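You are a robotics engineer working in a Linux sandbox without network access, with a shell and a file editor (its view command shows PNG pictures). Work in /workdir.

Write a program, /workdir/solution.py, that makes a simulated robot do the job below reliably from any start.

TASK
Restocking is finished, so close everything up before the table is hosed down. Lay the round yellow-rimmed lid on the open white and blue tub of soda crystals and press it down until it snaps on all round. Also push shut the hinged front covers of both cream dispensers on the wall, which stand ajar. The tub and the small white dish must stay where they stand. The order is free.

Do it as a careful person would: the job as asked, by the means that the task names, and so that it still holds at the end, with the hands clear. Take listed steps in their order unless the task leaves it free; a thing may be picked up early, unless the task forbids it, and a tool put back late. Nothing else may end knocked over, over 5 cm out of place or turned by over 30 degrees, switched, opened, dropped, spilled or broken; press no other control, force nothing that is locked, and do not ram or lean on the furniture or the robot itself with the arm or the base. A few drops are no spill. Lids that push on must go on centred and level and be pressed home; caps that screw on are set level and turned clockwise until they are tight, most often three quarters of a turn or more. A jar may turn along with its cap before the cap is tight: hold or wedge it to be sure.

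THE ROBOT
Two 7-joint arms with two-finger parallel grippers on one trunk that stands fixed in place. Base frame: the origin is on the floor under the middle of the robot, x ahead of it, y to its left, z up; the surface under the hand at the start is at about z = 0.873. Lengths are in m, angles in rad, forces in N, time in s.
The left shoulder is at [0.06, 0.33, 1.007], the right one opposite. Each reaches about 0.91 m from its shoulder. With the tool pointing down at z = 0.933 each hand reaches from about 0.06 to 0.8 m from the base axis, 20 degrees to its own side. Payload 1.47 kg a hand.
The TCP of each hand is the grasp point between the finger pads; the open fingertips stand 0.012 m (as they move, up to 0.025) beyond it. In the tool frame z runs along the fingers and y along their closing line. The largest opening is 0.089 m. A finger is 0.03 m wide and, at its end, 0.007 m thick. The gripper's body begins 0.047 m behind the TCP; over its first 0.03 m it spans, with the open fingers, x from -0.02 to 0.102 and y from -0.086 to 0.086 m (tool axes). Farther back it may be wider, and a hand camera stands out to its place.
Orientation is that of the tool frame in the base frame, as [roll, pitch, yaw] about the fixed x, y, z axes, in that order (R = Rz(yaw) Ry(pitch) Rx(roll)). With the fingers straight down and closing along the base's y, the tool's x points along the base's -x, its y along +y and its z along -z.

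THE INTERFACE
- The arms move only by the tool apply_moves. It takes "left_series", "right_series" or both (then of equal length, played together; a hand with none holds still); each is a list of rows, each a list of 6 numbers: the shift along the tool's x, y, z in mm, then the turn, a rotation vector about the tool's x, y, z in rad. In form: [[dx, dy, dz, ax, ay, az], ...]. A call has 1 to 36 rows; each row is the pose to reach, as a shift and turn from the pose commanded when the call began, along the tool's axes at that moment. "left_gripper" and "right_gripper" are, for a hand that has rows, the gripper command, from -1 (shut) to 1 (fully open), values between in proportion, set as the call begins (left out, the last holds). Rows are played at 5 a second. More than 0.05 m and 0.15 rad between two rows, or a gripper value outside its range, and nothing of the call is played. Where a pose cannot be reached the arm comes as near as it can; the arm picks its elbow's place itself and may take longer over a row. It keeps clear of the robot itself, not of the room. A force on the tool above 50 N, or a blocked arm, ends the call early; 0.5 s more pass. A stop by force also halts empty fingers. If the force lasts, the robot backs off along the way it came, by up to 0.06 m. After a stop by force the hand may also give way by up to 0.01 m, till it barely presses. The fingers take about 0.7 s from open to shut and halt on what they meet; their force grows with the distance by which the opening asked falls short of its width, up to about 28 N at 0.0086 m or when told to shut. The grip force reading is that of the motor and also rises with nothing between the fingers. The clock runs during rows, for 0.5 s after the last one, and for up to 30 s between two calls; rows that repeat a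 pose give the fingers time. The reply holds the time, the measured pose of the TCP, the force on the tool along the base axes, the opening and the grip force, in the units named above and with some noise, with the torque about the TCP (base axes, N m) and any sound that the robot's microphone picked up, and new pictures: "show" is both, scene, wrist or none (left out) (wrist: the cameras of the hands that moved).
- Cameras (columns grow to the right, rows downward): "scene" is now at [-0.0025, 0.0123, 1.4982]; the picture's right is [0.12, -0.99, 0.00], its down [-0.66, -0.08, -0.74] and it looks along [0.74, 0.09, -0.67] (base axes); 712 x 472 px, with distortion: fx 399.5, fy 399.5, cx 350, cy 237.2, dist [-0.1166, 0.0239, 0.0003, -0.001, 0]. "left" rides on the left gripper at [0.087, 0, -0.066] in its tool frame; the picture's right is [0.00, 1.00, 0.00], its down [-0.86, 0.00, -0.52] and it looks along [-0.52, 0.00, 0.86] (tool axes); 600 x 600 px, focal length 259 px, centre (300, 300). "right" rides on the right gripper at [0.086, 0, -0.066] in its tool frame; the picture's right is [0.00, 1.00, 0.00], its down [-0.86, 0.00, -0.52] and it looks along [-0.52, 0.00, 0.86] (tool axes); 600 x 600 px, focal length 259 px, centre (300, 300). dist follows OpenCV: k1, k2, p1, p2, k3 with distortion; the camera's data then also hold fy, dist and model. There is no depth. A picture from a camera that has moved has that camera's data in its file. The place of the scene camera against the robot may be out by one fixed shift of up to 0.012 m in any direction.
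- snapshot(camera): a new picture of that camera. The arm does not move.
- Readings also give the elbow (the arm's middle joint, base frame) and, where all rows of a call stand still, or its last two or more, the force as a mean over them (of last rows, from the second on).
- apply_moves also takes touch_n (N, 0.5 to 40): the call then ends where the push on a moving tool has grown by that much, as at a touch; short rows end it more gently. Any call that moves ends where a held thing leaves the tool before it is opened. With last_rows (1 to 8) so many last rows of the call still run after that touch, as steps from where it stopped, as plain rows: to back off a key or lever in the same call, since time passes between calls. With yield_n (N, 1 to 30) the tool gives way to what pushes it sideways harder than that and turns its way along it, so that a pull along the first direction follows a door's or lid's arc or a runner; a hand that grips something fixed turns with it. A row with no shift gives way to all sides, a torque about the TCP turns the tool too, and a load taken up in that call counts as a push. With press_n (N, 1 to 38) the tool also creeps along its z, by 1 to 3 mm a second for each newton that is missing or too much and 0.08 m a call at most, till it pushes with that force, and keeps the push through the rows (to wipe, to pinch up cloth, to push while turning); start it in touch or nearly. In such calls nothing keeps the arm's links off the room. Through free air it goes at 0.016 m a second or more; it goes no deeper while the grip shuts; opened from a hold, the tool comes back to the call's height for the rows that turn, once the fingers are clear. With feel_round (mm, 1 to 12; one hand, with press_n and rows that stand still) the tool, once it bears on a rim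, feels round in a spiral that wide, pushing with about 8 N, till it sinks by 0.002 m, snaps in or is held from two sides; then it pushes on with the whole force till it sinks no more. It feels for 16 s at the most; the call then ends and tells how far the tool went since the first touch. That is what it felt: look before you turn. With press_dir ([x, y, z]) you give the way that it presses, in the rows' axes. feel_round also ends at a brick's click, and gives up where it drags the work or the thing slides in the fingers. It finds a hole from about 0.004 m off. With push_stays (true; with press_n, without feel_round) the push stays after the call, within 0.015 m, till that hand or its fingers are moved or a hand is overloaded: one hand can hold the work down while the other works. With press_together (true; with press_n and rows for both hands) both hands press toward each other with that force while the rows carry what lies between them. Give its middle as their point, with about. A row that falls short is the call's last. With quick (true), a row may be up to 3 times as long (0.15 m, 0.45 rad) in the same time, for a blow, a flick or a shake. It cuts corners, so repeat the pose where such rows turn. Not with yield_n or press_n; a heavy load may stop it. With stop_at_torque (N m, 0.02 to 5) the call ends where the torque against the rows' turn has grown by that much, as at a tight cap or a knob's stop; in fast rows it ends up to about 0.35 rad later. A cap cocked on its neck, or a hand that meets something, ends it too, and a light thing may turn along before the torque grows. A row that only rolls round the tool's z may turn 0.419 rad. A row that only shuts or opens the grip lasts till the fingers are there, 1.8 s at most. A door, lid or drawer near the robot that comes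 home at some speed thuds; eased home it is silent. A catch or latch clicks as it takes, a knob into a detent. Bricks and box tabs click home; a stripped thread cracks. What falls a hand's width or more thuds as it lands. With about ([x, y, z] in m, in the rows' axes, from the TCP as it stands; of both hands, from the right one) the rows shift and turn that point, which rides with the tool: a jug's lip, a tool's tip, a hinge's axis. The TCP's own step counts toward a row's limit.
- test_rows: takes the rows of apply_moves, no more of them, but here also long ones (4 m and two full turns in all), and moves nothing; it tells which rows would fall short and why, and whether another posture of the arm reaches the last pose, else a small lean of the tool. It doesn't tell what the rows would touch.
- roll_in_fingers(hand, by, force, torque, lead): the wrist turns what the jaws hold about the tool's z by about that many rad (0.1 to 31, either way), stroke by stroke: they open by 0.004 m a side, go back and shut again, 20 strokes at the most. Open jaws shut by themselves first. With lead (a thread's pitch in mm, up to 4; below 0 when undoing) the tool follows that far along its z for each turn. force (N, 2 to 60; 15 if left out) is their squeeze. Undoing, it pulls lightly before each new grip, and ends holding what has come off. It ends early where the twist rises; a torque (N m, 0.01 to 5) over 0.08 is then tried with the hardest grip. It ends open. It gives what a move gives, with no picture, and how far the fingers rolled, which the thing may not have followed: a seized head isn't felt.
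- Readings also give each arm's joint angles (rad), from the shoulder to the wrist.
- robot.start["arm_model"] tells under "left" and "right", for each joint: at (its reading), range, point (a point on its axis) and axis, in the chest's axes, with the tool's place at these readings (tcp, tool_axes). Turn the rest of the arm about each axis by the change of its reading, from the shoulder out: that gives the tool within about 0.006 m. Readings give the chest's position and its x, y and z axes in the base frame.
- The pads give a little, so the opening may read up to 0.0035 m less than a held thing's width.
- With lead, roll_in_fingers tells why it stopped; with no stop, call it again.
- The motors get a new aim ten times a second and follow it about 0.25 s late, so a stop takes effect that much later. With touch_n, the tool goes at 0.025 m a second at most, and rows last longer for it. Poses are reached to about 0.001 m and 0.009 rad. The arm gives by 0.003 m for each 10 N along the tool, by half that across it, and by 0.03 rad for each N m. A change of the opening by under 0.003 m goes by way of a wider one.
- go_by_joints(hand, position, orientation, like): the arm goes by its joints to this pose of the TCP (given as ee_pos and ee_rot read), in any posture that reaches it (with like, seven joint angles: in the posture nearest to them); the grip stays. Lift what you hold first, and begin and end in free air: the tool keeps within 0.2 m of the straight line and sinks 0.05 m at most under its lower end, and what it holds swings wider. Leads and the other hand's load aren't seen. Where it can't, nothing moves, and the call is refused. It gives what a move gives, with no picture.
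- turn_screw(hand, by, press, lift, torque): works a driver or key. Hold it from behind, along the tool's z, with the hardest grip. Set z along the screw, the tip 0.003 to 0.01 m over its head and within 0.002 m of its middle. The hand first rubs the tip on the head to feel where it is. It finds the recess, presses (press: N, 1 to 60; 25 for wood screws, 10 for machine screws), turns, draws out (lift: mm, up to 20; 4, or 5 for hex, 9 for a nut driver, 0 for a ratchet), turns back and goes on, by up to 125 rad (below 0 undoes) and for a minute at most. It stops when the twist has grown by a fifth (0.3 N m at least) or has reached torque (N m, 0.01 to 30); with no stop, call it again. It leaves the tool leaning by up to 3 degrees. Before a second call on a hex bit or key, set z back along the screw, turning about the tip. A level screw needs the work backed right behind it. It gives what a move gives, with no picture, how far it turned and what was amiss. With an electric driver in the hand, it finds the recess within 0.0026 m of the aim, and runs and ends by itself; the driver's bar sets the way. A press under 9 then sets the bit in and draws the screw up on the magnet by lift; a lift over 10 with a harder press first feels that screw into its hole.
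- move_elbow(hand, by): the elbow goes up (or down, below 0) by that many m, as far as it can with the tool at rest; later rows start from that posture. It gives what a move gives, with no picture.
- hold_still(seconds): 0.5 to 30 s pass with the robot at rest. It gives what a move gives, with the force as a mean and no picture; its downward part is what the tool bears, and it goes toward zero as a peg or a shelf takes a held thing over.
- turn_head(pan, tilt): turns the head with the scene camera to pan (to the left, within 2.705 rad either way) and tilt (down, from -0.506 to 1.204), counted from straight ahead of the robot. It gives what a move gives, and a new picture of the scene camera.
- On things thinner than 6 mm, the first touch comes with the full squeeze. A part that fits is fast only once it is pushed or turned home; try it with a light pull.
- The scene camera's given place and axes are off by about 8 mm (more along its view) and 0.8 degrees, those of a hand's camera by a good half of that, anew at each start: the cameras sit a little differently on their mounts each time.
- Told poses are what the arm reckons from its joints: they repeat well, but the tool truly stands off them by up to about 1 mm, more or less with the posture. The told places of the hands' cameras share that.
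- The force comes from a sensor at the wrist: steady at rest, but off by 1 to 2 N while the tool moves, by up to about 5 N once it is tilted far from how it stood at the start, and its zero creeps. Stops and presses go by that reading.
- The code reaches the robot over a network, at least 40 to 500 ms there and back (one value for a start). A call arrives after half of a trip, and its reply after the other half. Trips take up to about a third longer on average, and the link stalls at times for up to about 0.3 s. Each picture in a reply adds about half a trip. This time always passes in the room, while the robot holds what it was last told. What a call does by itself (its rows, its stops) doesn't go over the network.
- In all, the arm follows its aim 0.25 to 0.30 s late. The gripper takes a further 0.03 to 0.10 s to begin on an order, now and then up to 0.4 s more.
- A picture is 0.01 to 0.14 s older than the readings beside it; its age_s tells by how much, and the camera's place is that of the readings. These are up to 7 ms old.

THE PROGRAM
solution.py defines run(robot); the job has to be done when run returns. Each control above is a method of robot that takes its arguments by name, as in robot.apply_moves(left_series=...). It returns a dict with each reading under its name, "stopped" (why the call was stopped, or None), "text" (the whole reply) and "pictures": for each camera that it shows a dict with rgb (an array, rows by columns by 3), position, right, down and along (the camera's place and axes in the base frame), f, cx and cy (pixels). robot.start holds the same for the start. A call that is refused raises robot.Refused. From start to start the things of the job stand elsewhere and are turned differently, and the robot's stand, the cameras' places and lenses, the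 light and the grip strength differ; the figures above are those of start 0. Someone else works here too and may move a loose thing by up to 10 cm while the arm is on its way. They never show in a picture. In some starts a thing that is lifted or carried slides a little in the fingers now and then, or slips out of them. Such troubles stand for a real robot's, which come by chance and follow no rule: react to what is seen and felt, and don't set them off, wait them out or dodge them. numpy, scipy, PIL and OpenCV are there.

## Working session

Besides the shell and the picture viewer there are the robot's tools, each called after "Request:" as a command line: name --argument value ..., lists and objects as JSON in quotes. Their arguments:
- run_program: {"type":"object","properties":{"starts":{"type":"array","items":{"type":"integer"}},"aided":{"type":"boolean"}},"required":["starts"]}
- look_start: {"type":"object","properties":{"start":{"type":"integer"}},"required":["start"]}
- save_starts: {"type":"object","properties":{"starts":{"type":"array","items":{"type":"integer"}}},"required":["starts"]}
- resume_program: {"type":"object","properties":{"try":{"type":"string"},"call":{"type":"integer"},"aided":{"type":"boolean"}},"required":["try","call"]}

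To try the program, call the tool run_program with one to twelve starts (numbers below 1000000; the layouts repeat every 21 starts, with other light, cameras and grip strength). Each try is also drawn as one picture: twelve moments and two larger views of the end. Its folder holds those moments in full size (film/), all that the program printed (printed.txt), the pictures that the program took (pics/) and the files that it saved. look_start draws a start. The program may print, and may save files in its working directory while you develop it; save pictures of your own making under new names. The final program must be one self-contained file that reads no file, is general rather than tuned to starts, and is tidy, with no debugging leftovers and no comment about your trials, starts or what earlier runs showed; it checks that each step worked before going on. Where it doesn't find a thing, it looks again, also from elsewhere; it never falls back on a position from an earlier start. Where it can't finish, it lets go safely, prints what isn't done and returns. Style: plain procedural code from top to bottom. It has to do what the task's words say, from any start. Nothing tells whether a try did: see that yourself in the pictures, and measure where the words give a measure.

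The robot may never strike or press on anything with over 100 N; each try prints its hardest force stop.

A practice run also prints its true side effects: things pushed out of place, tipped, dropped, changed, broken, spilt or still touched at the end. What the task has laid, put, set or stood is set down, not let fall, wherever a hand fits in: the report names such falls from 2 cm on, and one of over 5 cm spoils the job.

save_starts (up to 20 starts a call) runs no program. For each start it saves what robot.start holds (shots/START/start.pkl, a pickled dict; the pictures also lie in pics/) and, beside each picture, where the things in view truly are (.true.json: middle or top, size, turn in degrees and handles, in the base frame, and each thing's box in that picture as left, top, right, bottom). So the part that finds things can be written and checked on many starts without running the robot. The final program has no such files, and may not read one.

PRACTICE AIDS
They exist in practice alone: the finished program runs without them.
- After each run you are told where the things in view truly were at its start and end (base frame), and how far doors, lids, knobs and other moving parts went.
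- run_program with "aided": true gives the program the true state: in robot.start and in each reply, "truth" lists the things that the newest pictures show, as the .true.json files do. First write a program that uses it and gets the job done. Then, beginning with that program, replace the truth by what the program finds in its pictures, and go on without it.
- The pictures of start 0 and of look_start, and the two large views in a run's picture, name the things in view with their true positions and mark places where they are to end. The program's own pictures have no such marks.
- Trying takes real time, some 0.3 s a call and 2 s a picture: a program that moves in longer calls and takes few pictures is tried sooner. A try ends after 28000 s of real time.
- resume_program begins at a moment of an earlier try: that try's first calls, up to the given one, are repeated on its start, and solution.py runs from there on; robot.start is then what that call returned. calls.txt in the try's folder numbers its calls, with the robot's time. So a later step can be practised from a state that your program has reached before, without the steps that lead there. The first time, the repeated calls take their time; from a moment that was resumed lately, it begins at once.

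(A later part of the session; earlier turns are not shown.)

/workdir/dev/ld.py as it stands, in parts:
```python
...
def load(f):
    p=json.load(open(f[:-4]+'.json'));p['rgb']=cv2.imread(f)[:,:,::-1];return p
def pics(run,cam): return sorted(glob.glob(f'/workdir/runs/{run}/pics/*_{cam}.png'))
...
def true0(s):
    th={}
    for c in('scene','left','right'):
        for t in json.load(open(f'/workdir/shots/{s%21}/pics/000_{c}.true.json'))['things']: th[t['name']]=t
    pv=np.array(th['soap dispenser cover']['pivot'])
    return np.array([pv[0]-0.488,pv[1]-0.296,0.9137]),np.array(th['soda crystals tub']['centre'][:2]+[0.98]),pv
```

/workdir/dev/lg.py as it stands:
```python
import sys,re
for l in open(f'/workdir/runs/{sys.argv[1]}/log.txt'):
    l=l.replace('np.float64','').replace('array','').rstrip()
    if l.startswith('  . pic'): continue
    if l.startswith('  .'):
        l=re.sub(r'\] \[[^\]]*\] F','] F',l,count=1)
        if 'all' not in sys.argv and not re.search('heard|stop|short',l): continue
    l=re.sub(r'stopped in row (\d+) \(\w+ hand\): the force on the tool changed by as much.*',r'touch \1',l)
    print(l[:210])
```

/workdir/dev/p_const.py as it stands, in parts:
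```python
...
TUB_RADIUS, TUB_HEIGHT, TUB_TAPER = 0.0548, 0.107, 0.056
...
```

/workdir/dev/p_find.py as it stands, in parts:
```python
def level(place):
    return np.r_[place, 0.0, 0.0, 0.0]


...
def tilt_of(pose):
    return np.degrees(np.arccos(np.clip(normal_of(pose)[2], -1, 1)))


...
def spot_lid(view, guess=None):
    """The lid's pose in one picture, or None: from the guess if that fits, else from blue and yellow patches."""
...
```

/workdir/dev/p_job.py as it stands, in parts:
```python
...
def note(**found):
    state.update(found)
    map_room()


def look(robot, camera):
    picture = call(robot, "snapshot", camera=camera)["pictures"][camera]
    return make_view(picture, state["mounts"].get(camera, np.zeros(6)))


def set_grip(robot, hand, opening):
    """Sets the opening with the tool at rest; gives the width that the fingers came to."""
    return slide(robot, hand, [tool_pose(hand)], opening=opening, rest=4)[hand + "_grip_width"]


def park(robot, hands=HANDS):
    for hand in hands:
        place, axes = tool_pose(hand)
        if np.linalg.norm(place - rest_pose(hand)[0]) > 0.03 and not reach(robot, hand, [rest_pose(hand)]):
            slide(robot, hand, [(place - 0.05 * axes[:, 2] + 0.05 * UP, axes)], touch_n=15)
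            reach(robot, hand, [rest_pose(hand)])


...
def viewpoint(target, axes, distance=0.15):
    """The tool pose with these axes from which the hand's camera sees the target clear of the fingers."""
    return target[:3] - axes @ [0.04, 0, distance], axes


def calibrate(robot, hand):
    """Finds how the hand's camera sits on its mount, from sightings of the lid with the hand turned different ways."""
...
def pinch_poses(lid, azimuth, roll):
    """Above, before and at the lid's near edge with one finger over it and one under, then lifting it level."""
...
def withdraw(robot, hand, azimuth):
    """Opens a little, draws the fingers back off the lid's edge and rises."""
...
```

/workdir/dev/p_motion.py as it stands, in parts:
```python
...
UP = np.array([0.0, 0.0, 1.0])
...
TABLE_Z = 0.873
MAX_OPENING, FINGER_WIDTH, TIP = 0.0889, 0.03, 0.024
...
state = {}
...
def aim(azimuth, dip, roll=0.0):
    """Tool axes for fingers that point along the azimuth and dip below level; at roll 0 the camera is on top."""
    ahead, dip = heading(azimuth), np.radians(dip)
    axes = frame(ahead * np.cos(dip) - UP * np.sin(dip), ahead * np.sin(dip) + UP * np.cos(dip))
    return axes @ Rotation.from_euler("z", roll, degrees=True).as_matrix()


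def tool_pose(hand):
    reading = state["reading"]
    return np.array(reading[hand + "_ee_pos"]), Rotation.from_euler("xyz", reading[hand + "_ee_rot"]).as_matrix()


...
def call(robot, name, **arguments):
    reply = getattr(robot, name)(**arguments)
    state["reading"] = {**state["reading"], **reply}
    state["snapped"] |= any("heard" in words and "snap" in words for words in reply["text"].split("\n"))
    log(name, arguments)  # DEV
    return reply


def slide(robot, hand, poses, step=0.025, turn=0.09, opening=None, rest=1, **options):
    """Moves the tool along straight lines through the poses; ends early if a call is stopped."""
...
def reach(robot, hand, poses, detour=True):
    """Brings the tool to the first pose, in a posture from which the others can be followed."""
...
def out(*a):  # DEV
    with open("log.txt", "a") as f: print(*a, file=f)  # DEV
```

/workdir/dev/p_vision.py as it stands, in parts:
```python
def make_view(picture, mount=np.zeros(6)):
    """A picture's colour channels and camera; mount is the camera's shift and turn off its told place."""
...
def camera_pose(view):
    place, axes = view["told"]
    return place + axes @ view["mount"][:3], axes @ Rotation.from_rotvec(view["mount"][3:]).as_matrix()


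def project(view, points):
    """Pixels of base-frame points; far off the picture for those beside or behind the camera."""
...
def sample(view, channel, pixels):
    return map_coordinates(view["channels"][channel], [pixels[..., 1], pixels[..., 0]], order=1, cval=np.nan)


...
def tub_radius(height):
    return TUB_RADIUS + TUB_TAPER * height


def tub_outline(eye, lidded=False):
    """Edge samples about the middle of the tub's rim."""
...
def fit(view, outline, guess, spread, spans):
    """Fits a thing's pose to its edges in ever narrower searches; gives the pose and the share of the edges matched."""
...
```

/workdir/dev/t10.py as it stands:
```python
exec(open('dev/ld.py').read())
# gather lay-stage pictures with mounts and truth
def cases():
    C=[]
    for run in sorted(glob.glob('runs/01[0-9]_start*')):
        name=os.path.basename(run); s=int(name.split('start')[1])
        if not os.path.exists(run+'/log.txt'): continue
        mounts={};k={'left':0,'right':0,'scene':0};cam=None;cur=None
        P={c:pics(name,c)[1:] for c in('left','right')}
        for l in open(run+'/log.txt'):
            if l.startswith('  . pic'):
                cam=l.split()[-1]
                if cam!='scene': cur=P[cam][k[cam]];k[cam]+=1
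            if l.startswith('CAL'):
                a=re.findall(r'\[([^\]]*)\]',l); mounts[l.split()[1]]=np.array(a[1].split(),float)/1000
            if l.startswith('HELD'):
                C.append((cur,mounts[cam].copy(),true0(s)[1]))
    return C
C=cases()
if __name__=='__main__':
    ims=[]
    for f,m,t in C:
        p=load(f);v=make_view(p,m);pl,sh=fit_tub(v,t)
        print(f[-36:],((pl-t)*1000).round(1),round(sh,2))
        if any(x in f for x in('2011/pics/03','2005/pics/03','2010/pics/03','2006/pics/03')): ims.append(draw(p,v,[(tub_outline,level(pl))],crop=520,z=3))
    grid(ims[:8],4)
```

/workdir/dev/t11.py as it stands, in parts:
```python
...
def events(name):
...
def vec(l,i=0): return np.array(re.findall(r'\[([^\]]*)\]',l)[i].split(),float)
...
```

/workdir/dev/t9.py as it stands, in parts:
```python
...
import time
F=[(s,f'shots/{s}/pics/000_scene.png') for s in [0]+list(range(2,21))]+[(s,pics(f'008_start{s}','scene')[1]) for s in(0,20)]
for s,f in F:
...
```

```bash
cd /workdir && cat dev/build.py; ls dev; ls runs | head -20; grep -hE "^  \. [0-9]" runs/01[012]_*/log.txt | python -c "
import sys,re,numpy as np
Q=[eval(re.findall(r'\[[^\]]*\]',l)[1]) for l in sys.stdin]
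Q=np.array(Q);print(len(Q),(Q[:,5]<0).sum(),Q.min(0),Q.max(0));print(Q[Q[:,5]<0.1][:40])"; cp solution.py dev/solution_v012.py; python - <<'EOF'
import json
for t in json.load(open('/workdir/shots/0/pics/000_scene.true.json'))['things']: print(t)
EOF
```

```text
import sys,re
r=lambda n:open(f'/workdir/dev/p_{n}.py').read()
s=r('motion').replace('#CONST\n',r('const'))+r('vision')+r('find')+r('job')
if 'final' in sys.argv:
    s=''.join(l for l in s.splitlines(True) if not l.rstrip().endswith('# DEV'))
    s=re.sub(r'\n{4,}','\n\n\n',s)
for a in sys.argv[1:]:
    if a.endswith('.py'): s+=open(a).read()
open('/workdir/solution.py','w').write(s);compile(s,'s','exec');print(len(s.splitlines()),'lines')
M009.pkl
a.png
ba.py
ba2.py
base.py
build.py
kin.py
ld.py
lg.py
m0.png
m1.png
mont.py
p_aid.py
p_const.py
p_find.py
p_job.py
p_motion.py
p_vision.py
sm.py
summ.py
t1.py
t10.py
t11.py
t2.py
t3.py
t4.py
t5.py
t6.py
t7.py
t8.py
t9.py
003_start0
004_start0
005_start0
006_start0
007_start0
008_start0
008_start20
009_start10
009_start11
009_start12
009_start13
009_start2
009_start3
009_start4
009_start5
009_start6
009_start7
009_start8
009_start9
010_start100
1349 119 [-2.5  -1.55 -2.15  0.52 -2.86 -1.32 -2.79] [2.62 1.24 2.73 2.94 3.04 2.15 2.69]
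[[ 1.12 -1.35 -0.13  2.88  2.39 -1.29 -1.98]
 [ 0.48  0.37  0.31  1.73  0.8  -1.13 -0.8 ]
 [ 0.5   0.54  0.28  1.55  0.75 -1.1  -0.8 ]
 [ 0.26  0.38  0.3   1.62  0.6  -0.53 -0.65]
 [ 0.15  0.6   0.29  1.31  0.42 -0.37 -0.56]
 [-0.11  0.26  0.5   1.85  0.26 -0.54 -0.35]
 [ 0.41  0.55  0.4   1.56  0.73 -1.12 -0.85]
 [ 0.41  0.55  0.4   1.56  0.73 -1.12 -0.85]
 [ 0.17  0.31  0.35  1.92  0.53 -1.06 -0.53]
 [ 0.09  0.3   0.31  1.77  0.52 -0.58 -0.55]
 [-0.04  0.51  0.31  1.46  0.31 -0.42 -0.44]
 [-0.04  0.52  0.3   1.45  0.32 -0.41 -0.44]
 [-0.26  0.18  0.45  1.95  0.16 -0.55 -0.22]
 [ 0.11  0.34  0.46  1.9   0.55 -1.08 -0.6 ]
 [ 1.13 -0.36 -0.12  2.68 -0.3   0.03  1.47]
 [ 0.98  0.67 -1.71  2.16 -0.41 -1.23  1.06]
 [ 0.97  0.66 -1.71  2.15 -0.42 -1.24  1.06]
 [ 0.69  0.78 -1.43  1.92 -0.27 -1.18  1.07]
 [ 0.64  0.67 -1.41  1.67 -0.73 -0.84  1.32]
 [ 0.5   0.77 -1.21  1.32 -0.78 -0.6   1.46]
 [ 0.48  0.77 -1.19  1.3  -0.79 -0.59  1.47]
 [ 0.97  0.64 -1.58  1.85 -0.68 -0.75  1.25]
 [ 0.64  0.76 -1.45  1.92 -0.35 -1.23  1.1 ]
 [ 0.64  0.75 -1.45  1.93 -0.35 -1.23  1.1 ]
 [ 1.06  0.79 -1.59  2.09 -0.18 -1.07  1.  ]
 [ 0.9   0.61 -1.43  1.76 -0.7  -0.76  1.22]
 [ 0.61  0.74 -1.13  1.32 -0.76 -0.55  1.39]
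 [ 1.1   0.6  -1.54  1.86 -0.64 -0.72  1.17]
 [ 1.03  0.79 -1.58  2.07 -0.2  -1.09  1.02]
 [ 1.22 -0.21 -0.19  2.54 -0.64  0.03  1.82]
 [ 0.26  0.55 -0.48  1.11  2.49  0.05 -2.25]
 [ 0.35  0.57 -0.6   1.13  2.41  0.08 -2.11]
 [ 0.5   0.52 -0.6   1.17  2.53  0.07 -2.25]
 [ 0.48  0.54 -0.56  1.15  2.48  0.07 -2.21]
 [ 1.23 -0.22 -0.21  2.55 -0.63  0.02  1.8 ]
 [ 0.15  0.53 -0.31  1.07  2.61  0.01 -2.46]
 [ 0.13  0.53 -0.28  1.06  2.57  0.   -2.43]
 [ 0.46  0.53 -0.55  1.14  2.5   0.06 -2.24]
 [ 0.47  0.54 -0.55  1.14  2.5   0.06 -2.23]
 [ 1.11 -0.35 -0.09  2.69 -0.27  0.02  1.46]]
{'name': 'sanitiser dispenser cover', 'centre': [0.825, 0.302, 1.247], 'handles': [[0.793, 0.288, 1.198]], 'moves': 'turns', 'axis': [0.0, 0.0, -1.0], 'pivot': [0.858, 0.336, 1.25], 'now': 45.0, 'shut_open': [0.0, 110.0], 'box': [241, -2, 277, 91]}
{'name': 'soda crystals tub', 'centre': [0.571, 0.32, 0.927], 'size': [0.11, 0.11, 0.107], 'yaw': 66.0, 'tilt': 0, 'foot_top_z': [0.873, 0.98], 'box': [204, 212, 266, 284]}
{'name': 'soap dispenser cover', 'centre': [0.825, 0.412, 1.247], 'handles': [[0.793, 0.398, 1.198]], 'moves': 'turns', 'axis': [0.0, 0.0, -1.0], 'pivot': [0.858, 0.446, 1.25], 'now': 45.0, 'shut_open': [0.0, 110.0], 'box': [188, -1, 228, 91]}
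{'name': 'lid', 'centre': [0.37, 0.15, 0.914], 'size': [0.118, 0.118, 0.01], 'yaw': -90.0, 'tilt': 0, 'foot_top_z': [0.909, 0.918], 'box': [262, 316, 333, 380]}
```

```bash
cd /workdir && cat > dev/h1.py <<'EOF'


def truth(robot, name="lid"):
    r = call(robot, "snapshot", camera="scene")
    for t in r.get("truth", []):
        if t["name"] == name:
            out("TRUE", t["centre"], t["tilt"]); return np.array(t["centre"], float)
    out("TRUE none")


def run(robot):
    state.clear()
    note(reading=robot.start, arms=robot.start["arm_model"], chest=np.array(robot.start["chest position"]),
         table=TABLE_Z, lid=None, tub=None, bands=None, mounts={}, snapped=False)
    park(robot)
    note(lid=level([0.37, 0.15, 0.9137]), tub=np.array([0.571, 0.32, 0.98]))
    hand = "right"
    poses = pinch_poses(state["lid"], 90, 90)
    reach(robot, hand, poses)
    set_grip(robot, hand, 0.022)
    slide(robot, hand, poses[1:3], step=0.008)
    set_grip(robot, hand, 0)
    slide(robot, hand, poses[3:4], step=0.008)
    place, axes = tool_pose(hand)
    slide(robot, hand, [(place + [0.05, -0.2, 0], axes), (place + [0.05, -0.2, -0.025], aim(90, 22, 90))], step=0.012)
    withdraw(robot, hand, 90)
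    park(robot)
    lid = truth(robot)
    for depth, opening in ((0.040, 0), (0.040, 0.08), (0.042, 0)):
        lid = truth(robot)
        if lid is None: break
        note(lid=level(lid))
        axes = aim(0, 90)
        at = lambda d, z: (np.r_[lid[0] - d - 0.015, lid[1], TABLE_Z + z], axes, "table", "lid")
        reach(robot, hand, [at(0.05, 0.1), at(0.05, 0.02)])
        set_grip(robot, hand, MAX_OPENING)
        slide(robot, hand, [at(0.05, 0.03)], step=0.015)
        slide(robot, hand, [at(0.05, 0.005)], step=0.002, touch_n=4)
        z = tool_pose(hand)[0][2] - TABLE_Z + 0.0025
        slide(robot, hand, [at(0.05, z), at(0.033, z)], step=0.002)
        look(robot, hand); truth(robot)
        set_grip(robot, hand, opening)
        look(robot, hand); truth(robot)
        slide(robot, hand, [at(0.033, z + 0.015)], step=0.004)
        look(robot, hand); truth(robot)
        slide(robot, hand, [at(0.033, z + 0.001)], step=0.004)
        set_grip(robot, hand, MAX_OPENING)
        slide(robot, hand, [at(0.05, z + 0.001), at(0.05, 0.12)], step=0.015)
        park(robot)
EOF
python dev/build.py dev/h1.py
```

```text
987 lines
```

Request:
run_program --starts '[0]' --aided true

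```text
start 0: the program ran to its end; ended at 39 s after 14 calls; force stops 0; side effects: none; picture: runs/013_start0/film.png
truly, at the start (base frame, m): sanitiser dispenser cover middle [0.825, 0.302, 1.247], turned to 45.0 degrees (shut 0.0, open 110.0); soda crystals tub middle [0.571, 0.32, 0.927], turned 66.0 degrees; soap dispenser cover middle [0.825, 0.412, 1.247], turned to 45.0 degrees (shut 0.0, open 110.0); lid middle [0.37, 0.15, 0.914], turned -90.0 degrees
truly, at the end (base frame, m): sanitiser dispenser cover middle [0.825, 0.302, 1.247], turned to 45.0 degrees (shut 0.0, open 110.0); soda crystals tub middle [0.571, 0.32, 0.927], turned 66.0 degrees; soap dispenser cover middle [0.825, 0.412, 1.247], turned to 45.0 degrees (shut 0.0, open 110.0); ramekin middle [0.37, 0.15, 0.894], turned -90.0 degrees
truly, parts that move: sanitiser dispenser cover turns from 0 (shut) to 110 (open) degrees: 45 at the start, 45 to 45 on the way, 45 at the end; soap dispenser cover turns from 0 (shut) to 110 (open) degrees: 45 at the start, 45 to 45 on the way, 45 at the end
```

```bash
cd /workdir && python dev/lg.py 013_start0 all | cut -c1-200; ls runs/013_start0/pics
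```

```text
  . 5.3 apply l [0.2701, 0.42, 1.2198] F [-0.2, -0.3, -0.1] w 0.0889
  . 7.9 go_by r [0.2695, -0.4203, 1.2198] F [0.2, 0.2, 0.3] w 0.0889
  . 13.1 apply r [0.3703, 0.0403, 1.0392] F [1.8, -1.1, 0.7] w 0.0889
  . 15.1 apply r [0.3698, 0.041, 1.0393] F [1.8, -0.8, 0.8] w 0.0216
  . 19.7 apply r [0.3697, 0.0803, 0.9217] F [2.4, -0.9, 0.8] w 0.0216
  . 21.5 apply r [0.3699, 0.0802, 0.9224] F [2.3, -0.3, 3.3] w 0.0133
  . 23.1 apply r [0.3702, 0.0814, 0.9511] F [2.3, -1.4, 0.9] w 0.0096
  . 28.1 apply r [0.4193, -0.119, 0.9255] F [1.9, -1.1, 1.9] w 0.0096
  . 29.9 apply r [0.4193, -0.119, 0.9255] F [1.9, -0.7, 0.6] w 0.0195
  . 31.8 apply r [0.4194, -0.1488, 0.9257] F [2.6, -0.7, 0.6] w 0.0195
  . 33.8 apply r [0.4186, -0.1486, 1.0726] F [2.0, -0.8, 0.3] w 0.0195
  . 38.5 apply r [0.2689, -0.4201, 1.2193] F [-0.2, 0.4, -0.2] w 0.0195
TRUE none
TRUE none
000_left.json
000_left.png
000_right.json
000_right.png
000_scene.json
000_scene.png
018_scene.json
018_scene.png
019_scene.json
019_scene.png
```

View /workdir/runs/013_start0/film.png

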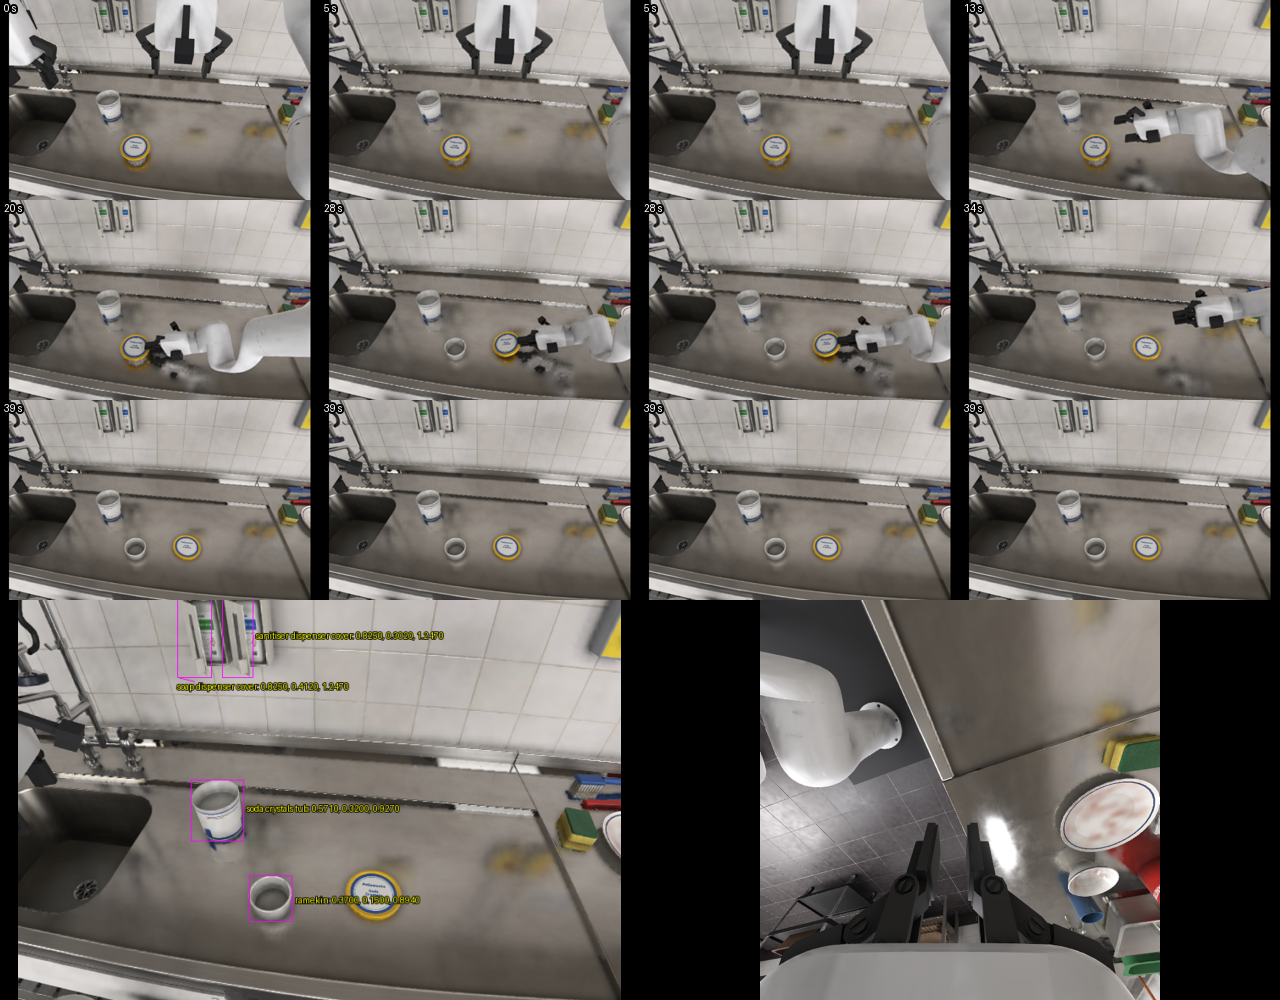

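```bash
cd /workdir && cat runs/013_start0/calls.txt; cat > dev/h2.py <<'EOF'


def see(robot, cam, guess=None):
    return spot_lid(look(robot, cam), guess)


def run(robot):
    import pickle
    s0 = pickle.load(open("/workdir/shots/0/start.pkl", "rb")) if "arm_model" not in robot.start else robot.start
    out("keys", list(robot.start))
    state.clear()
    note(reading={**s0, **robot.start}, arms=s0["arm_model"], chest=np.array(s0["chest position"]),
         table=TABLE_Z, lid=None, tub=None, bands=None, mounts={}, snapped=False)
    note(tub=np.array([0.571, 0.32, 0.98]))
    hand = "right"
    note(lid=see(robot, "scene"))
    calibrate(robot, hand)
    for depth, opening in ((0.040, 0), (0.040, 0.08), (0.042, 0)):
        axes = aim(0, 90)
        reach(robot, hand, [viewpoint(state["lid"], axes, 0.12)])
        lid = see(robot, hand, state["lid"])
        if lid is None: break
        note(lid=lid)
        at = lambda d, z: (np.r_[lid[0] - d - 0.015, lid[1], TABLE_Z + z], axes, "table", "lid")
        reach(robot, hand, [at(0.05, 0.1), at(0.05, 0.02)])
        set_grip(robot, hand, MAX_OPENING)
        slide(robot, hand, [at(0.05, 0.03)], step=0.015)
        slide(robot, hand, [at(0.05, 0.005)], step=0.002, touch_n=4)
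        z = tool_pose(hand)[0][2] - TABLE_Z + 0.0025
        slide(robot, hand, [at(0.05, z), at(0.033, z)], step=0.002)
        see(robot, hand, lid)
        set_grip(robot, hand, opening)
        see(robot, hand, lid)
        slide(robot, hand, [at(0.033, z + 0.015)], step=0.004)
        see(robot, hand, lid)
        slide(robot, hand, [at(0.033, z + 0.001)], step=0.004)
        set_grip(robot, hand, MAX_OPENING)
        slide(robot, hand, [at(0.05, z + 0.001), at(0.05, 0.12)], step=0.015)
EOF
python dev/build.py dev/h2.py
```

```text
1 5.3 s apply_moves
2 7.9 s go_by_joints
3 13.1 s apply_moves
4 15.1 s apply_moves
5 19.7 s apply_moves
6 21.5 s apply_moves
7 23.1 s apply_moves
8 28.1 s apply_moves
9 29.9 s apply_moves
10 31.8 s apply_moves
11 33.8 s apply_moves
12 38.5 s apply_moves
13 38.6 s snapshot
14 38.7 s snapshot
976 lines
```

Request:
resume_program --try "013_start0" --call 12 --aided true

```text
start 0: the program ran to its end; ended at 124 s after 54 calls; force stops 2, the hardest at 50 N; side effects: none; picture: runs/014_start0/film.png
truly, at the start (base frame, m): sanitiser dispenser cover middle [0.825, 0.302, 1.247], turned to 45.0 degrees (shut 0.0, open 110.0); soda crystals tub middle [0.571, 0.32, 0.927], turned 66.0 degrees; soap dispenser cover middle [0.825, 0.412, 1.247], turned to 45.0 degrees (shut 0.0, open 110.0); lid middle [0.37, 0.15, 0.914], turned -90.0 degrees
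truly, at the end (base frame, m): sanitiser dispenser cover middle [0.825, 0.302, 1.247], turned to 45.0 degrees (shut 0.0, open 110.0); soda crystals tub middle [0.571, 0.32, 0.927], turned 66.0 degrees; soap dispenser cover middle [0.825, 0.412, 1.247], turned to 45.0 degrees (shut 0.0, open 110.0); lid middle [0.487, -0.056, 0.878], turned -93.0 degrees; ramekin middle [0.37, 0.15, 0.894], turned -90.0 degrees
truly, parts that move: sanitiser dispenser cover turns from 0 (shut) to 110 (open) degrees: 45 at the start, 45 to 45 on the way, 45 at the end; soap dispenser cover turns from 0 (shut) to 110 (open) degrees: 45 at the start, 45 to 45 on the way, 45 at the end
```

```bash
cd /workdir && python dev/lg.py 014_start0 all | cut -c1-300; ls runs/014_start0/pics | grep png
```

```text
keys ['stopped', 'text', 'clock', 'left_ee_pos', 'left_ee_rot', 'left_contact_force', 'left_torque', 'left_grip_width', 'left_grasp_force', 'left_joint angles', 'left_elbow', 'right_ee_pos', 'right_ee_rot', 'ri
lid [ 0.3982 -0.0626  0.8875 -0.006  -0.0108 -0.    ] 1.0 3
  . 42.6 apply r [0.3995, -0.102, 1.0778] F [0.1, -0.4, 0.0] w 0.0195
lid [ 0.4128 -0.0594  0.8755 -0.005   0.0113 -0.    ] 1.0 3
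  . 45.8 go_by r [0.3724, -0.0592, 0.9956] F [0.1, 0.0, -0.1] w 0.0195
lid [ 0.4147 -0.0507  0.8747  0.0009  0.003  -0.    ] 1.0 1
  . 49.4 go_by r [0.331, -0.1194, 0.9572] F [1.0, -1.3, 0.2] w 0.0195
lid [ 0.4162 -0.0493  0.8776  0.0025  0.0105 -0.    ] 0.94 1
  . 52.5 go_by r [0.2887, -0.0491, 0.9671] F [-0.6, -2.9, 0.2] w 0.0195
lid [ 0.4171 -0.0508  0.8734  0.002   0.0103 -0.    ] 0.99 1
CAL right [ 0.418  -0.0557  0.8776] [ 4.6209 -1.1403 -3.9993  1.7816  1.4134  0.3105] res [ 0.2654  0.1614 -0.656  -0.0925 -0.0562  0.2096 -0.2233 -0.1937  0.507   0.0505  0.0885 -0.0606]
  . 54.6 go_by r [0.3783, -0.0555, 0.9976] F [0.1, 0.2, -0.3] w 0.0195
lid [ 0.418  -0.0555  0.8776 -0.002   0.0014 -0.    ] 0.99 1
  . 56.1 apply r [0.3523, -0.0557, 0.9735] F [0.2, 0.1, 0.0] w 0.0195
  . 58.3 apply r [0.3525, -0.0555, 0.973] F [0.1, -0.2, 0.1] w 0.0884
  . 60.1 apply r [0.3533, -0.0556, 0.9031] F [0.1, -0.1, -0.2] w 0.0884
  . 63.0 apply r [0.3532, -0.0551, 0.8852] F [0.1, -0.1, 0.8] w 0.0889 touch 12
  . 66.0 apply r [0.3694, -0.0554, 0.8874] F [0.0, 0.2, -0.3] w 0.0884
lid [ 0.4197 -0.0553  0.8771 -0.009  -0.0733  0.    ] 0.32 7
  . 68.0 apply r [0.3728, -0.0545, 0.8976] F [0.0, 0.2, -0.6] w 0.0 stopped in row 1 (right hand): the force on the tool passed its limit at 50 N (the readings are from after the stop); the commande
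lid [ 0.4464 -0.0546  0.8772  0.0009 -0.0206 -0.    ] 0.68 8
  . 69.8 apply r [0.3698, -0.0558, 0.9026] F [0.0, 0.5, -0.2] w 0.0
lid [ 0.4464 -0.0545  0.8771  0.0004 -0.0225 -0.    ] 0.7 8
  . 72.0 apply r [0.3701, -0.0553, 0.8969] F [-6.7, -6.1, 18.3] w 0.0
  . 74.8 apply r [0.3701, -0.0554, 0.8966] F [-0.1, 0.1, -0.3] w 0.0889
  . 77.4 apply r [0.353, -0.056, 0.9851] F [0.0, 0.2, -0.2] w 0.0889
  . 78.6 apply r [0.378, -0.0553, 0.998] F [-0.2, 0.3, -0.2] w 0.0889
lid [ 0.4469 -0.0546  0.8774 -0.0025 -0.0075 -0.    ] 1.0 2
  . 80.1 apply r [0.3815, -0.0547, 0.9728] F [-0.3, 0.0, -0.2] w 0.0889
  . 81.7 apply r [0.3815, -0.0546, 0.9729] F [-0.1, 0.3, -0.2] w 0.0889
  . 83.5 apply r [0.3821, -0.0549, 0.9029] F [-0.2, 0.0, -0.1] w 0.0889
  . 86.5 apply r [0.3817, -0.0543, 0.885] F [0.0, 0.2, 0.9] w 0.0889 touch 12
  . 89.4 apply r [0.3991, -0.0552, 0.8874] F [-0.1, 0.0, 0.0] w 0.0889
lid [ 0.4491 -0.0546  0.8769 -0.0134 -0.0742  0.    ] 0.31 9
  . 91.8 apply r [0.3989, -0.0547, 0.8884] F [0.2, 0.6, 2.5] w 0.0801
lid [ 0.4544 -0.0531  0.8759  0.015  -0.2559 -0.    ] 0.2 8
  . 94.0 apply r [0.3991, -0.0547, 0.9014] F [0.0, 0.4, -0.2] w 0.0801
lid [ 0.4557 -0.0529  0.8765 -0.002  -0.2035 -0.    ] 0.27 7
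  . 96.2 apply r [0.3987, -0.0545, 0.8887] F [0.1, 0.0, 0.1] w 0.0801
  . 98.0 apply r [0.3987, -0.0545, 0.8887] F [-0.3, 0.3, -0.1] w 0.0889
  . 100.6 apply r [0.3821, -0.0555, 0.9933] F [-0.1, 0.1, -0.2] w 0.0889
  . 101.8 apply r [0.4071, -0.0543, 0.9972] F [-0.1, 0.2, 0.0] w 0.0889
lid [ 0.4586 -0.0531  0.8776 -0.0021 -0.0023  0.    ] 1.0 2
  . 103.3 apply r [0.3933, -0.0528, 0.9722] F [0.0, 0.3, 0.0] w 0.0889
  . 104.9 apply r [0.3934, -0.0528, 0.9724] F [-0.3, 0.2, 0.2] w 0.0889
  . 106.7 apply r [0.393, -0.0535, 0.9031] F [-0.1, 0.2, 0.0] w 0.0889
  . 109.6 apply r [0.3934, -0.0527, 0.885] F [-0.3, 0.1, 0.5] w 0.0889 touch 11
  . 112.6 apply r [0.4105, -0.0528, 0.8872] F [-0.1, -0.1, -0.1] w 0.0889
lid [ 0.4606 -0.053   0.8771 -0.0042 -0.0686  0.    ] 0.31 10
  . 114.6 apply r [0.4131, -0.0521, 0.8974] F [-0.1, 0.1, 0.1] w 0.0 stopped in row 1 (right hand): the force on the tool passed its limit at 50 N (the readings are from after the stop); the commande
lid [ 0.4869 -0.0565  0.877  -0.0009 -0.0211 -0.    ] 0.68 9
  . 116.4 apply r [0.411, -0.053, 0.9022] F [-0.3, 0.1, 0.1] w 0.0
lid [ 0.4869 -0.0565  0.8772 -0.002  -0.0232 -0.    ] 0.7 8
  . 118.6 apply r [0.4104, -0.0531, 0.8967] F [-5.8, -5.8, 16.7] w 0.0
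  . 121.4 apply r [0.4106, -0.0531, 0.8963] F [0.0, -0.1, -0.3] w 0.0889
  . 124.0 apply r [0.3931, -0.0543, 0.9854] F [-0.1, -0.1, -0.2] w 0.0889
019_scene.png
021_right.png
024_right.png
026_right.png
029_right.png
031_right.png
039_right.png
041_right.png
043_right.png
050_right.png
058_right.png
060_right.png
062_right.png
069_right.png
076_right.png
078_right.png
081_right.png
```

```bash
cd /workdir && cat > dev/t12.py <<'EOF'
exec(open('dev/t10.py').read().replace("if __name__=='__main__':","if 0:"))
import time
def cands(view,mode,n,table=0.873):
    x, y = np.meshgrid(np.arange(0.2, 0.82, 0.004), np.arange(-0.8, 0.8, 0.004))
    places = np.column_stack([x.ravel(), y.ravel(), np.full(x.size, table + TUB_HEIGHT)])
    places = places[np.isfinite(sample(view, "blue", project(view, places)))]
    toward = camera_pose(view)[0] - places
    angles = np.arctan2(toward[:, 1], toward[:, 0])[:, None] + np.linspace(-1.1, 1.1, 9)
    outward = np.stack([np.cos(angles), np.sin(angles), 0 * angles], axis=2)
    rim, stripe, body, foot, under = (np.nan_to_num(sample(view, "blue", project(view, places[:, None] + tub_radius(z) * outward + z * UP))) for z in (0, -0.013, -0.027, -0.095, -0.101))
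    ridge = stripe - np.maximum(np.maximum(rim, body), -0.01)
    R={}
    A=np.clip(ridge, -0.01, 0.015).sum(axis=1);B=np.clip(np.maximum(foot, under), -0.02, 0.03).sum(axis=1)
    ridge2 = stripe - np.maximum(rim, -0.01)
    for m,score in dict(old=A+0.5*B,q=A+0.25*B,none=A,cap=A+np.minimum(0.5*B,np.maximum(A,0)),big=np.clip(ridge,-0.01,0.04).sum(axis=1)+0.5*B,big2=np.clip(ridge,-0.01,0.04).sum(axis=1)+0.25*B).items():
        score=score.copy();L=[]
        for _ in range(n):
            best = places[np.argmax(score)];L.append(best);score[np.linalg.norm(places - best, axis=1) < 0.02] = -1
        R[m]=np.array(L)
    return R
S=[(f'shots/{s}/pics/000_scene.png',np.zeros(6),true0(s)[1]) for s in [0]+list(range(2,21))]
for run in sorted(glob.glob('runs/01[0-2]_start*')):
    n=os.path.basename(run);S.append((pics(n,'scene')[3],np.zeros(6),true0(int(n.split('start')[1]))[1]))
for title,CC,tol in(('hand',C,0.012),('scene',S,0.05)):
    ranks={}
    for f,m,t in CC:
        v=make_view(load(f),m)
        for k,L in cands(v,0,12).items():
            d=np.linalg.norm(L-t,axis=1);ranks.setdefault(k,[]).append(int(np.argmax(d<tol)) if d.min()<tol else 99)
    for k,r in ranks.items(): print(title,k,r)
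EOF
python dev/t12.py
```

```text
Traceback (most recent call last):
  File "/workdir/dev/t12.py", line 1, in <module>
    exec(open('dev/t10.py').read().replace("if __name__=='__main__':","if 0:"))
    ~~~~^^^^^^^^^^^^^^^^^^^^^^^^^^^^^^^^^^^^^^^^^^^^^^^^^^^^^^^^^^^^^^^^^^^^^^^
  File "<string>", line 19, in <module>
  File "<string>", line 13, in cases
IndexError: list index out of range
```

```bash
cd /workdir && sed -i "s/for run in sorted(glob.glob('runs\/01\[0-9\]_start\*')):/for run in sorted(r for r in glob.glob('runs\/0[1-9][0-9]_start*') if not r.endswith('start0')):/" dev/t10.py && python dev/t12.py
```

```text
hand old [0, 0, 0, 0, 0, 0, 0, 0, 0, 0, 0, 0, 0, 0, 0, 0, 0, 0, 0, 0, 0, 0, 0, 0, 0, 0, 5, 9, 99, 99, 8, 99, 7, 99, 3, 0, 0, 0, 0, 0, 0, 0, 0, 0, 0, 0, 0, 1]
hand q [0, 0, 0, 0, 0, 0, 0, 0, 0, 0, 0, 0, 0, 0, 0, 0, 0, 0, 0, 0, 0, 0, 0, 0, 0, 0, 0, 4, 8, 10, 1, 99, 0, 8, 0, 0, 0, 0, 0, 0, 0, 0, 0, 0, 0, 0, 0, 1]
hand none [0, 0, 0, 0, 1, 0, 1, 0, 0, 0, 0, 0, 4, 0, 0, 0, 0, 0, 0, 0, 1, 1, 0, 0, 0, 0, 0, 4, 8, 11, 1, 99, 0, 9, 0, 0, 0, 2, 4, 0, 0, 0, 0, 0, 2, 1, 2, 7]
hand cap [0, 0, 0, 0, 0, 0, 0, 0, 0, 0, 0, 0, 0, 0, 0, 0, 0, 0, 0, 0, 0, 0, 0, 0, 0, 0, 0, 2, 6, 8, 1, 9, 0, 7, 0, 0, 0, 0, 0, 0, 0, 0, 0, 0, 0, 0, 0, 0]
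hand big [0, 0, 0, 0, 0, 0, 0, 0, 0, 0, 0, 0, 0, 0, 0, 0, 0, 0, 0, 0, 0, 0, 0, 0, 0, 0, 0, 0, 0, 0, 0, 0, 0, 0, 0, 0, 0, 0, 1, 0, 0, 0, 0, 0, 0, 0, 0, 0]
hand big2 [0, 0, 0, 0, 0, 0, 0, 0, 0, 0, 0, 0, 0, 0, 0, 0, 0, 0, 0, 0, 0, 0, 0, 0, 0, 0, 0, 0, 0, 0, 0, 0, 0, 0, 0, 0, 0, 0, 1, 0, 0, 0, 0, 0, 0, 0, 0, 0]
scene old [0, 0, 0, 0, 0, 0, 0, 0, 0, 0, 0, 0, 0, 0, 0, 0, 0, 0, 0, 0, 0, 0, 0, 0, 0, 0, 0, 0, 0, 0, 0, 0, 0, 0, 0, 0, 0, 0, 0]
scene q [0, 0, 0, 0, 0, 0, 0, 0, 0, 0, 0, 0, 0, 0, 0, 0, 0, 0, 0, 0, 0, 0, 0, 0, 0, 0, 0, 0, 0, 0, 0, 0, 0, 0, 0, 0, 0, 0, 0]
scene none [0, 0, 1, 0, 0, 0, 0, 0, 0, 0, 0, 0, 0, 0, 0, 1, 0, 1, 0, 0, 0, 0, 0, 1, 0, 1, 0, 0, 0, 0, 0, 0, 0, 0, 0, 0, 2, 0, 0]
scene cap [0, 0, 0, 0, 0, 0, 0, 0, 0, 0, 0, 0, 0, 0, 0, 0, 0, 0, 0, 0, 0, 0, 0, 0, 0, 0, 0, 0, 0, 0, 0, 0, 0, 0, 0, 0, 0, 0, 0]
scene big [0, 0, 0, 0, 0, 0, 0, 0, 0, 0, 0, 0, 0, 0, 0, 0, 0, 0, 0, 0, 0, 0, 0, 0, 0, 0, 0, 1, 0, 0, 0, 0, 0, 0, 0, 0, 1, 0, 0]
scene big2 [0, 0, 0, 0, 0, 0, 0, 1, 0, 0, 0, 0, 1, 0, 0, 1, 0, 0, 0, 0, 0, 0, 0, 2, 0, 0, 0, 3, 0, 0, 0, 0, 0, 0, 0, 0, 0, 0, 0]
```

```bash
cd /workdir && cat > dev/t13.py <<'EOF'
exec(open('dev/t11.py').read().replace("if __name__=='__main__':","if 0:"))
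for run in sorted(r for r in glob.glob('runs/01[0-2]_start*')):
    name=os.path.basename(run)
    for e in events(name):
        I=[l for l in e['lines'] if l.startswith('INSPECT')]
        if not I: continue
        v=make_view(load(e['f']),e['mount']);lid=vec([l for l in e['lines'] if l.startswith('lid')][0]);t=vec(I[0],1)
        o=[]
        for sz in(0.0001,0.002,0.01):
            pose,sh=fit(v,lambda eye:tub_outline(eye,True),level(t),[0.015,0.015,sz,1e-4,1e-4,1e-4],(10,6,3,2))
            o.append(f"{((lid[:3]-pose[:3])*1000).round(1)} {sh:.2f}".ljust(26))
        print(name[4:],e['cam'][0],f"t{tilt_of(lid):.1f}",*o)
EOF
python dev/t13.py
```

```text
start100 r t0.3 [-0.1  0.9 -0.5] 0.78      [-0.1  0.2  0.7] 0.80      [-0.2 -0.1  1.1] 0.80     
start100 r t0.3 [ 0.   1.4 -2.5] 0.76      [-0.1  0.4 -1. ] 0.79      [-0.1  0.  -0.3] 0.79     
start105 l t0.8 [ 0.4 -1.6 -1.8] 0.73      [ 0.1 -1.  -0.4] 0.79      [-0.2 -0.3  1.5] 0.83     
start105 l t0.8 [ 0.2 -1.6 -2.4] 0.79      [ 0.1 -1.3 -1.6] 0.79      [-0.  -0.8 -0.5] 0.82     
start107 l t2.9 [-0.4  0.5  2.6] 0.90      [-0.3  0.2  2.1] 0.89      [-0.3  0.   1.8] 0.89     
start107 l t0.5 [ 0.  -0.8 -0.2] 0.90      [ 0.  -1.  -0.5] 0.90      [ 0.  -1.1 -0.6] 0.90     
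start107 l t0.5 [-0.1 -0.4 -1.3] 0.89      [-0.1 -0.6 -1.6] 0.89      [-0.1 -0.6 -1.7] 0.89     
start108 l t0.6 [ 0.5 -0.8  0.1] 0.89      [ 0.5 -0.7  0.2] 0.88      [ 0.5 -0.7  0.2] 0.87     
start108 l t0.6 [ 0.1 -0.7 -1.1] 0.90      [ 0.1 -0.7 -1. ] 0.89      [ 0.1 -0.7 -1. ] 0.89     
start109 l t0.6 [ 0.1 -0.9  0.1] 0.63      [ 0.1 -0.8  0.2] 0.63      [ 0.1 -0.8  0.3] 0.63     
start109 l t0.6 [ 0.1 -0.9 -1.1] 0.65      [ 0.1 -1.  -1.3] 0.65      [ 0.1 -1.  -1.4] 0.65     
start110 r t0.5 [-0.2 -1.2  1.1] 0.62      [-0.2 -0.8  0.5] 0.61      [-0.1 -0.6  0.1] 0.61     
start110 r t0.4 [-0.5 -1.1 -0. ] 0.63      [-0.4 -0.6 -0.9] 0.63      [-0.4 -0.4 -1.2] 0.62     
start111 l t0.2 [-0.1 -1.3 -1.1] 0.66      [-0.1 -1.3 -1. ] 0.66      [-0.1 -1.2 -1. ] 0.66     
start111 l t0.2 [ 0.1 -1.2 -2.5] 0.65      [ 0.1 -1.  -2.1] 0.66      [ 0.1 -0.9 -2. ] 0.66     
start2002 l t0.3 [ 0.5 -0.3 -0.1] 0.64      [ 0.5 -0.5 -0.4] 0.65      [ 0.5 -0.6 -0.5] 0.64     
start2002 l t0.3 [ 0.2 -0.3 -1.4] 0.66      [ 0.2 -0.4 -1.6] 0.66      [ 0.2 -0.4 -1.7] 0.66     
start2003 l t0.0 [0.3 0.2 0.1] 0.78         [0.3 0.2 0.1] 0.78         [0.3 0.3 0.3] 0.79        
start2003 l t0.0 [ 0.1 -0.2 -1.3] 0.72      [ 0.1  0.1 -0.9] 0.72      [ 0.1  0.2 -0.6] 0.72     
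start2004 r t0.2 [ 0.2 -1.   0.7] 0.75      [ 0.2 -0.3 -0.5] 0.75      [ 0.2  0.  -0.9] 0.75     
start2004 r t0.2 [ 0.3 -0.3 -1. ] 0.74      [ 0.3  0.2 -1.9] 0.75      [ 0.3  0.5 -2.3] 0.75     
start2005 r t0.2 [-0.2  0.5 -0.3] 0.74      [-0.2  0.2  0.2] 0.76      [-0.3  0.1  0.4] 0.76     
start2005 r t0.2 [-0.1  0.8 -1.6] 0.76      [-0.2  0.5 -1.1] 0.76      [-0.2  0.3 -0.8] 0.76     
start2006 r t3.2 [-0.5  2.3  2.1] 0.88      [-0.5  2.7  1.5] 0.88      [-0.5  2.9  1.2] 0.88     
start2006 r t3.1 [-0.7  2.1  2.1] 0.91      [-0.7  2.7  1.2] 0.90      [-0.6  3.   0.6] 0.88     
start2006 r t0.5 [-0.5  0.5 -0.4] 0.88      [-0.5  0.9 -1.1] 0.89      [-0.4  1.1 -1.5] 0.87     
start2006 r t0.4 [-0.6  0.6 -1.6] 0.89      [-0.5  0.9 -2.1] 0.90      [-0.5  1.3 -2.6] 0.88     
start2007 l t0.4 [ 0.6 -1.4 -1.1] 0.91      [ 0.6 -1.1 -0.7] 0.90      [ 0.6 -1.  -0.5] 0.90     
start2007 l t0.4 [ 0.6 -1.1 -2.2] 0.89      [ 0.5 -0.9 -1.9] 0.90      [ 0.5 -0.8 -1.8] 0.90     
start2008 r t0.3 [-0.1 -0.5  0.4] 0.91      [-0.1 -0.1 -0.3] 0.93      [-0.1  0.1 -0.5] 0.93     
start2008 r t0.2 [ 0.   0.1 -1.2] 0.89      [ 0.   0.2 -1.4] 0.90      [ 0.   0.3 -1.5] 0.90     
start2009 r t3.2 [0.1 0.9 3.6] 0.78         [0.1 0.6 4. ] 0.78         [0.1 0.5 4.2] 0.78        
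start2009 r t2.8 [0.4 0.7 3.5] 0.79         [0.4 0.4 3.9] 0.78         [ 0.5 -0.1  4.6] 0.78     
start2009 r t0.6 [ 0.3 -0.9  0.6] 0.79      [ 0.3 -1.2  1. ] 0.80      [ 0.3 -1.4  1.3] 0.78     
start2009 r t0.6 [ 0.4 -0.9 -0.4] 0.79      [ 0.4 -0.9 -0.3] 0.78      [ 0.4 -0.9 -0.3] 0.78     
start2010 l t0.4 [-0.2  0.8  0.4] 0.88      [-0.2  0.7  0.2] 0.88      [-0.1  0.5 -0.3] 0.86     
start2010 l t0.3 [-0.2  0.8 -0.6] 0.90      [-0.1  0.6 -1.1] 0.90      [ 0.   0.5 -1.4] 0.89     
start2011 r t0.4 [-0.1  2.5 -2.6] 0.76      [-0.1  1.2 -0.5] 0.80      [-0.2  0.6  0.4] 0.82     
start2011 r t0.3 [-0.   2.4 -3.8] 0.74      [-0.   1.2 -1.9] 0.80      [-0.1  0.7 -1.1] 0.82     
start2012 l t0.4 [ 1.  -1.1 -1.4] 0.92      [ 0.8 -0.7 -0.4] 0.92      [ 0.5 -0.4  0.6] 0.93     
start2012 l t0.5 [ 0.9 -0.7 -2.6] 0.88      [ 0.7 -0.2 -1.5] 0.92      [ 0.5  0.2 -0.4] 0.92     
start2013 r t0.3 [0.3 0.1 0.1] 0.68         [ 0.3 -0.   0.4] 0.67      [ 0.3 -0.1  0.5] 0.68     
start2013 r t0.2 [ 0.1 -0.1 -0.8] 0.67      [ 0.1 -0.1 -0.8] 0.67      [ 0.1 -0.1 -0.8] 0.67     
```

```bash
cd /workdir && for r in 012_start2009 011_start107 012_start2006; do grep -B9 -m1 INSPECT runs/$r/log.txt | grep -v "pic" | cut -c1-200 | tail -3; grep -A8 "^HELD" runs/$r/log.txt | grep -v pic | tail -8 | sed -E 's/\] \[[^]]*\] F/] F/' | cut -c1-200; echo; done
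```

```text
  . 69.1 apply r [0.4499, -0.3209, 1.0555] [-0.52, -0.27, 0.02, 2.28, 0.93, 1.5, -0.5] F [0.1, 0.8, -0.7] w 0.0148
lid [ 0.5246 -0.1969  0.9822 -0.0554 -0.0016 -0.    ] 1.0 1
INSPECT [0.1388 0.8703 3.6641] 3.2 [ 0.5245 -0.1977  0.9786] 0.78
HELD [ 0.5242 -0.1917  1.025 ] 8.8 [ 0.0005 -0.0017  0.0725] [ 0.0182 -0.9987 -0.048 ] [0.68, 0.67, 0.66]
  . 59.4 apply r [0.5235, -0.2618, 1.0024] F [0.3, 1.2, -0.6] w 0.0095
  . 61.0 apply r [0.5243, -0.2682, 1.0027] F [-0.2, 3.1, 1.2] w 0.0095
  . 62.4 apply r [0.5231, -0.2689, 1.0043] F [0.0, 1.0, -0.7] w 0.0148
  . 65.2 apply r [0.5235, -0.2989, 1.0049] F [0.0, 1.1, -0.3] w 0.0148
  . 67.1 apply r [0.5235, -0.3489, 1.1022] F [0.2, 1.3, -0.5] w 0.0148
  . 69.1 apply r [0.4499, -0.3209, 1.0555] F [0.1, 0.8, -0.7] w 0.0148
lid [ 0.5246 -0.1969  0.9822 -0.0554 -0.0016 -0.    ] 1.0 1

  . 92.7 apply l [0.4502, 0.5445, 1.0604] [1.14, -1.02, -1.48, 1.74, -0.06, 1.54, 0.01] F [-0.7, 0.2, 0.9] w 0.0887
lid [ 0.5238  0.4198  0.9825 -0.0483 -0.0147  0.    ] 1.0 1
INSPECT [-0.3838  0.4843  2.575 ] 2.9 [0.5242 0.4193 0.9799] 0.9
  . 59.5 apply r [0.5238, 0.3561, 1.0019] F [0.2, 0.3, -2.8] w 0.0092
  . 61.1 apply r [0.5233, 0.3518, 1.0019] F [0.6, 1.2, -2.7] w 0.0092
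  . 62.6 apply r [0.524, 0.3508, 1.0047] F [0.3, 0.7, -2.7] w 0.0153
  . 65.6 apply r [0.5232, 0.3207, 1.0045] F [0.3, 0.4, -2.6] w 0.0153
  . 67.5 apply r [0.5238, 0.2708, 1.1019] F [0.1, 0.5, -2.8] w 0.0153
RATINGS [0.   0.   0.   0.   0.01 0.  ]
  . 74.9 apply r [0.2688, -0.4188, 1.2198] F [0.0, 0.2, -0.3] w 0.0153
  . 78.1 apply l [0.525, 0.4592, 1.1701] F [0.0, -0.2, -0.1] w 0.0887

  . 69.9 apply r [0.4562, -0.3468, 1.0598] [-0.52, -0.21, -0.02, 2.21, 0.9, 1.54, -0.5] F [0.8, -1.4, -0.1] w 0.0144
lid [ 0.531  -0.2208  0.9846 -0.0551 -0.0093 -0.    ] 0.95 1
INSPECT [-0.5184  2.2644  2.1138] 3.2 [ 0.5315 -0.2231  0.9825] 0.88
HELD [ 0.5303 -0.2168  1.0276] 9.7 [-0.0003 -0.001   0.0724] [-0.0001 -1.     -0.0086] [0.8, 0.8, 0.59]
  . 59.9 apply r [0.5315, -0.2875, 1.0043] F [-0.1, -1.8, -0.4] w 0.0096
  . 61.6 apply r [0.5307, -0.2932, 1.005] F [-0.1, 0.2, -0.1] w 0.0096
  . 63.1 apply r [0.5318, -0.2942, 1.0058] F [-0.1, -1.8, -0.5] w 0.0144
  . 65.9 apply r [0.5302, -0.324, 1.0062] F [0.0, -1.8, -0.4] w 0.0144
  . 67.8 apply r [0.5314, -0.3724, 1.1046] F [-0.2, -2.0, -0.3] w 0.0144
  . 69.9 apply r [0.4562, -0.3468, 1.0598] F [0.8, -1.4, -0.1] w 0.0144
lid [ 0.531  -0.2208  0.9846 -0.0551 -0.0093 -0.    ] 0.95 1
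```

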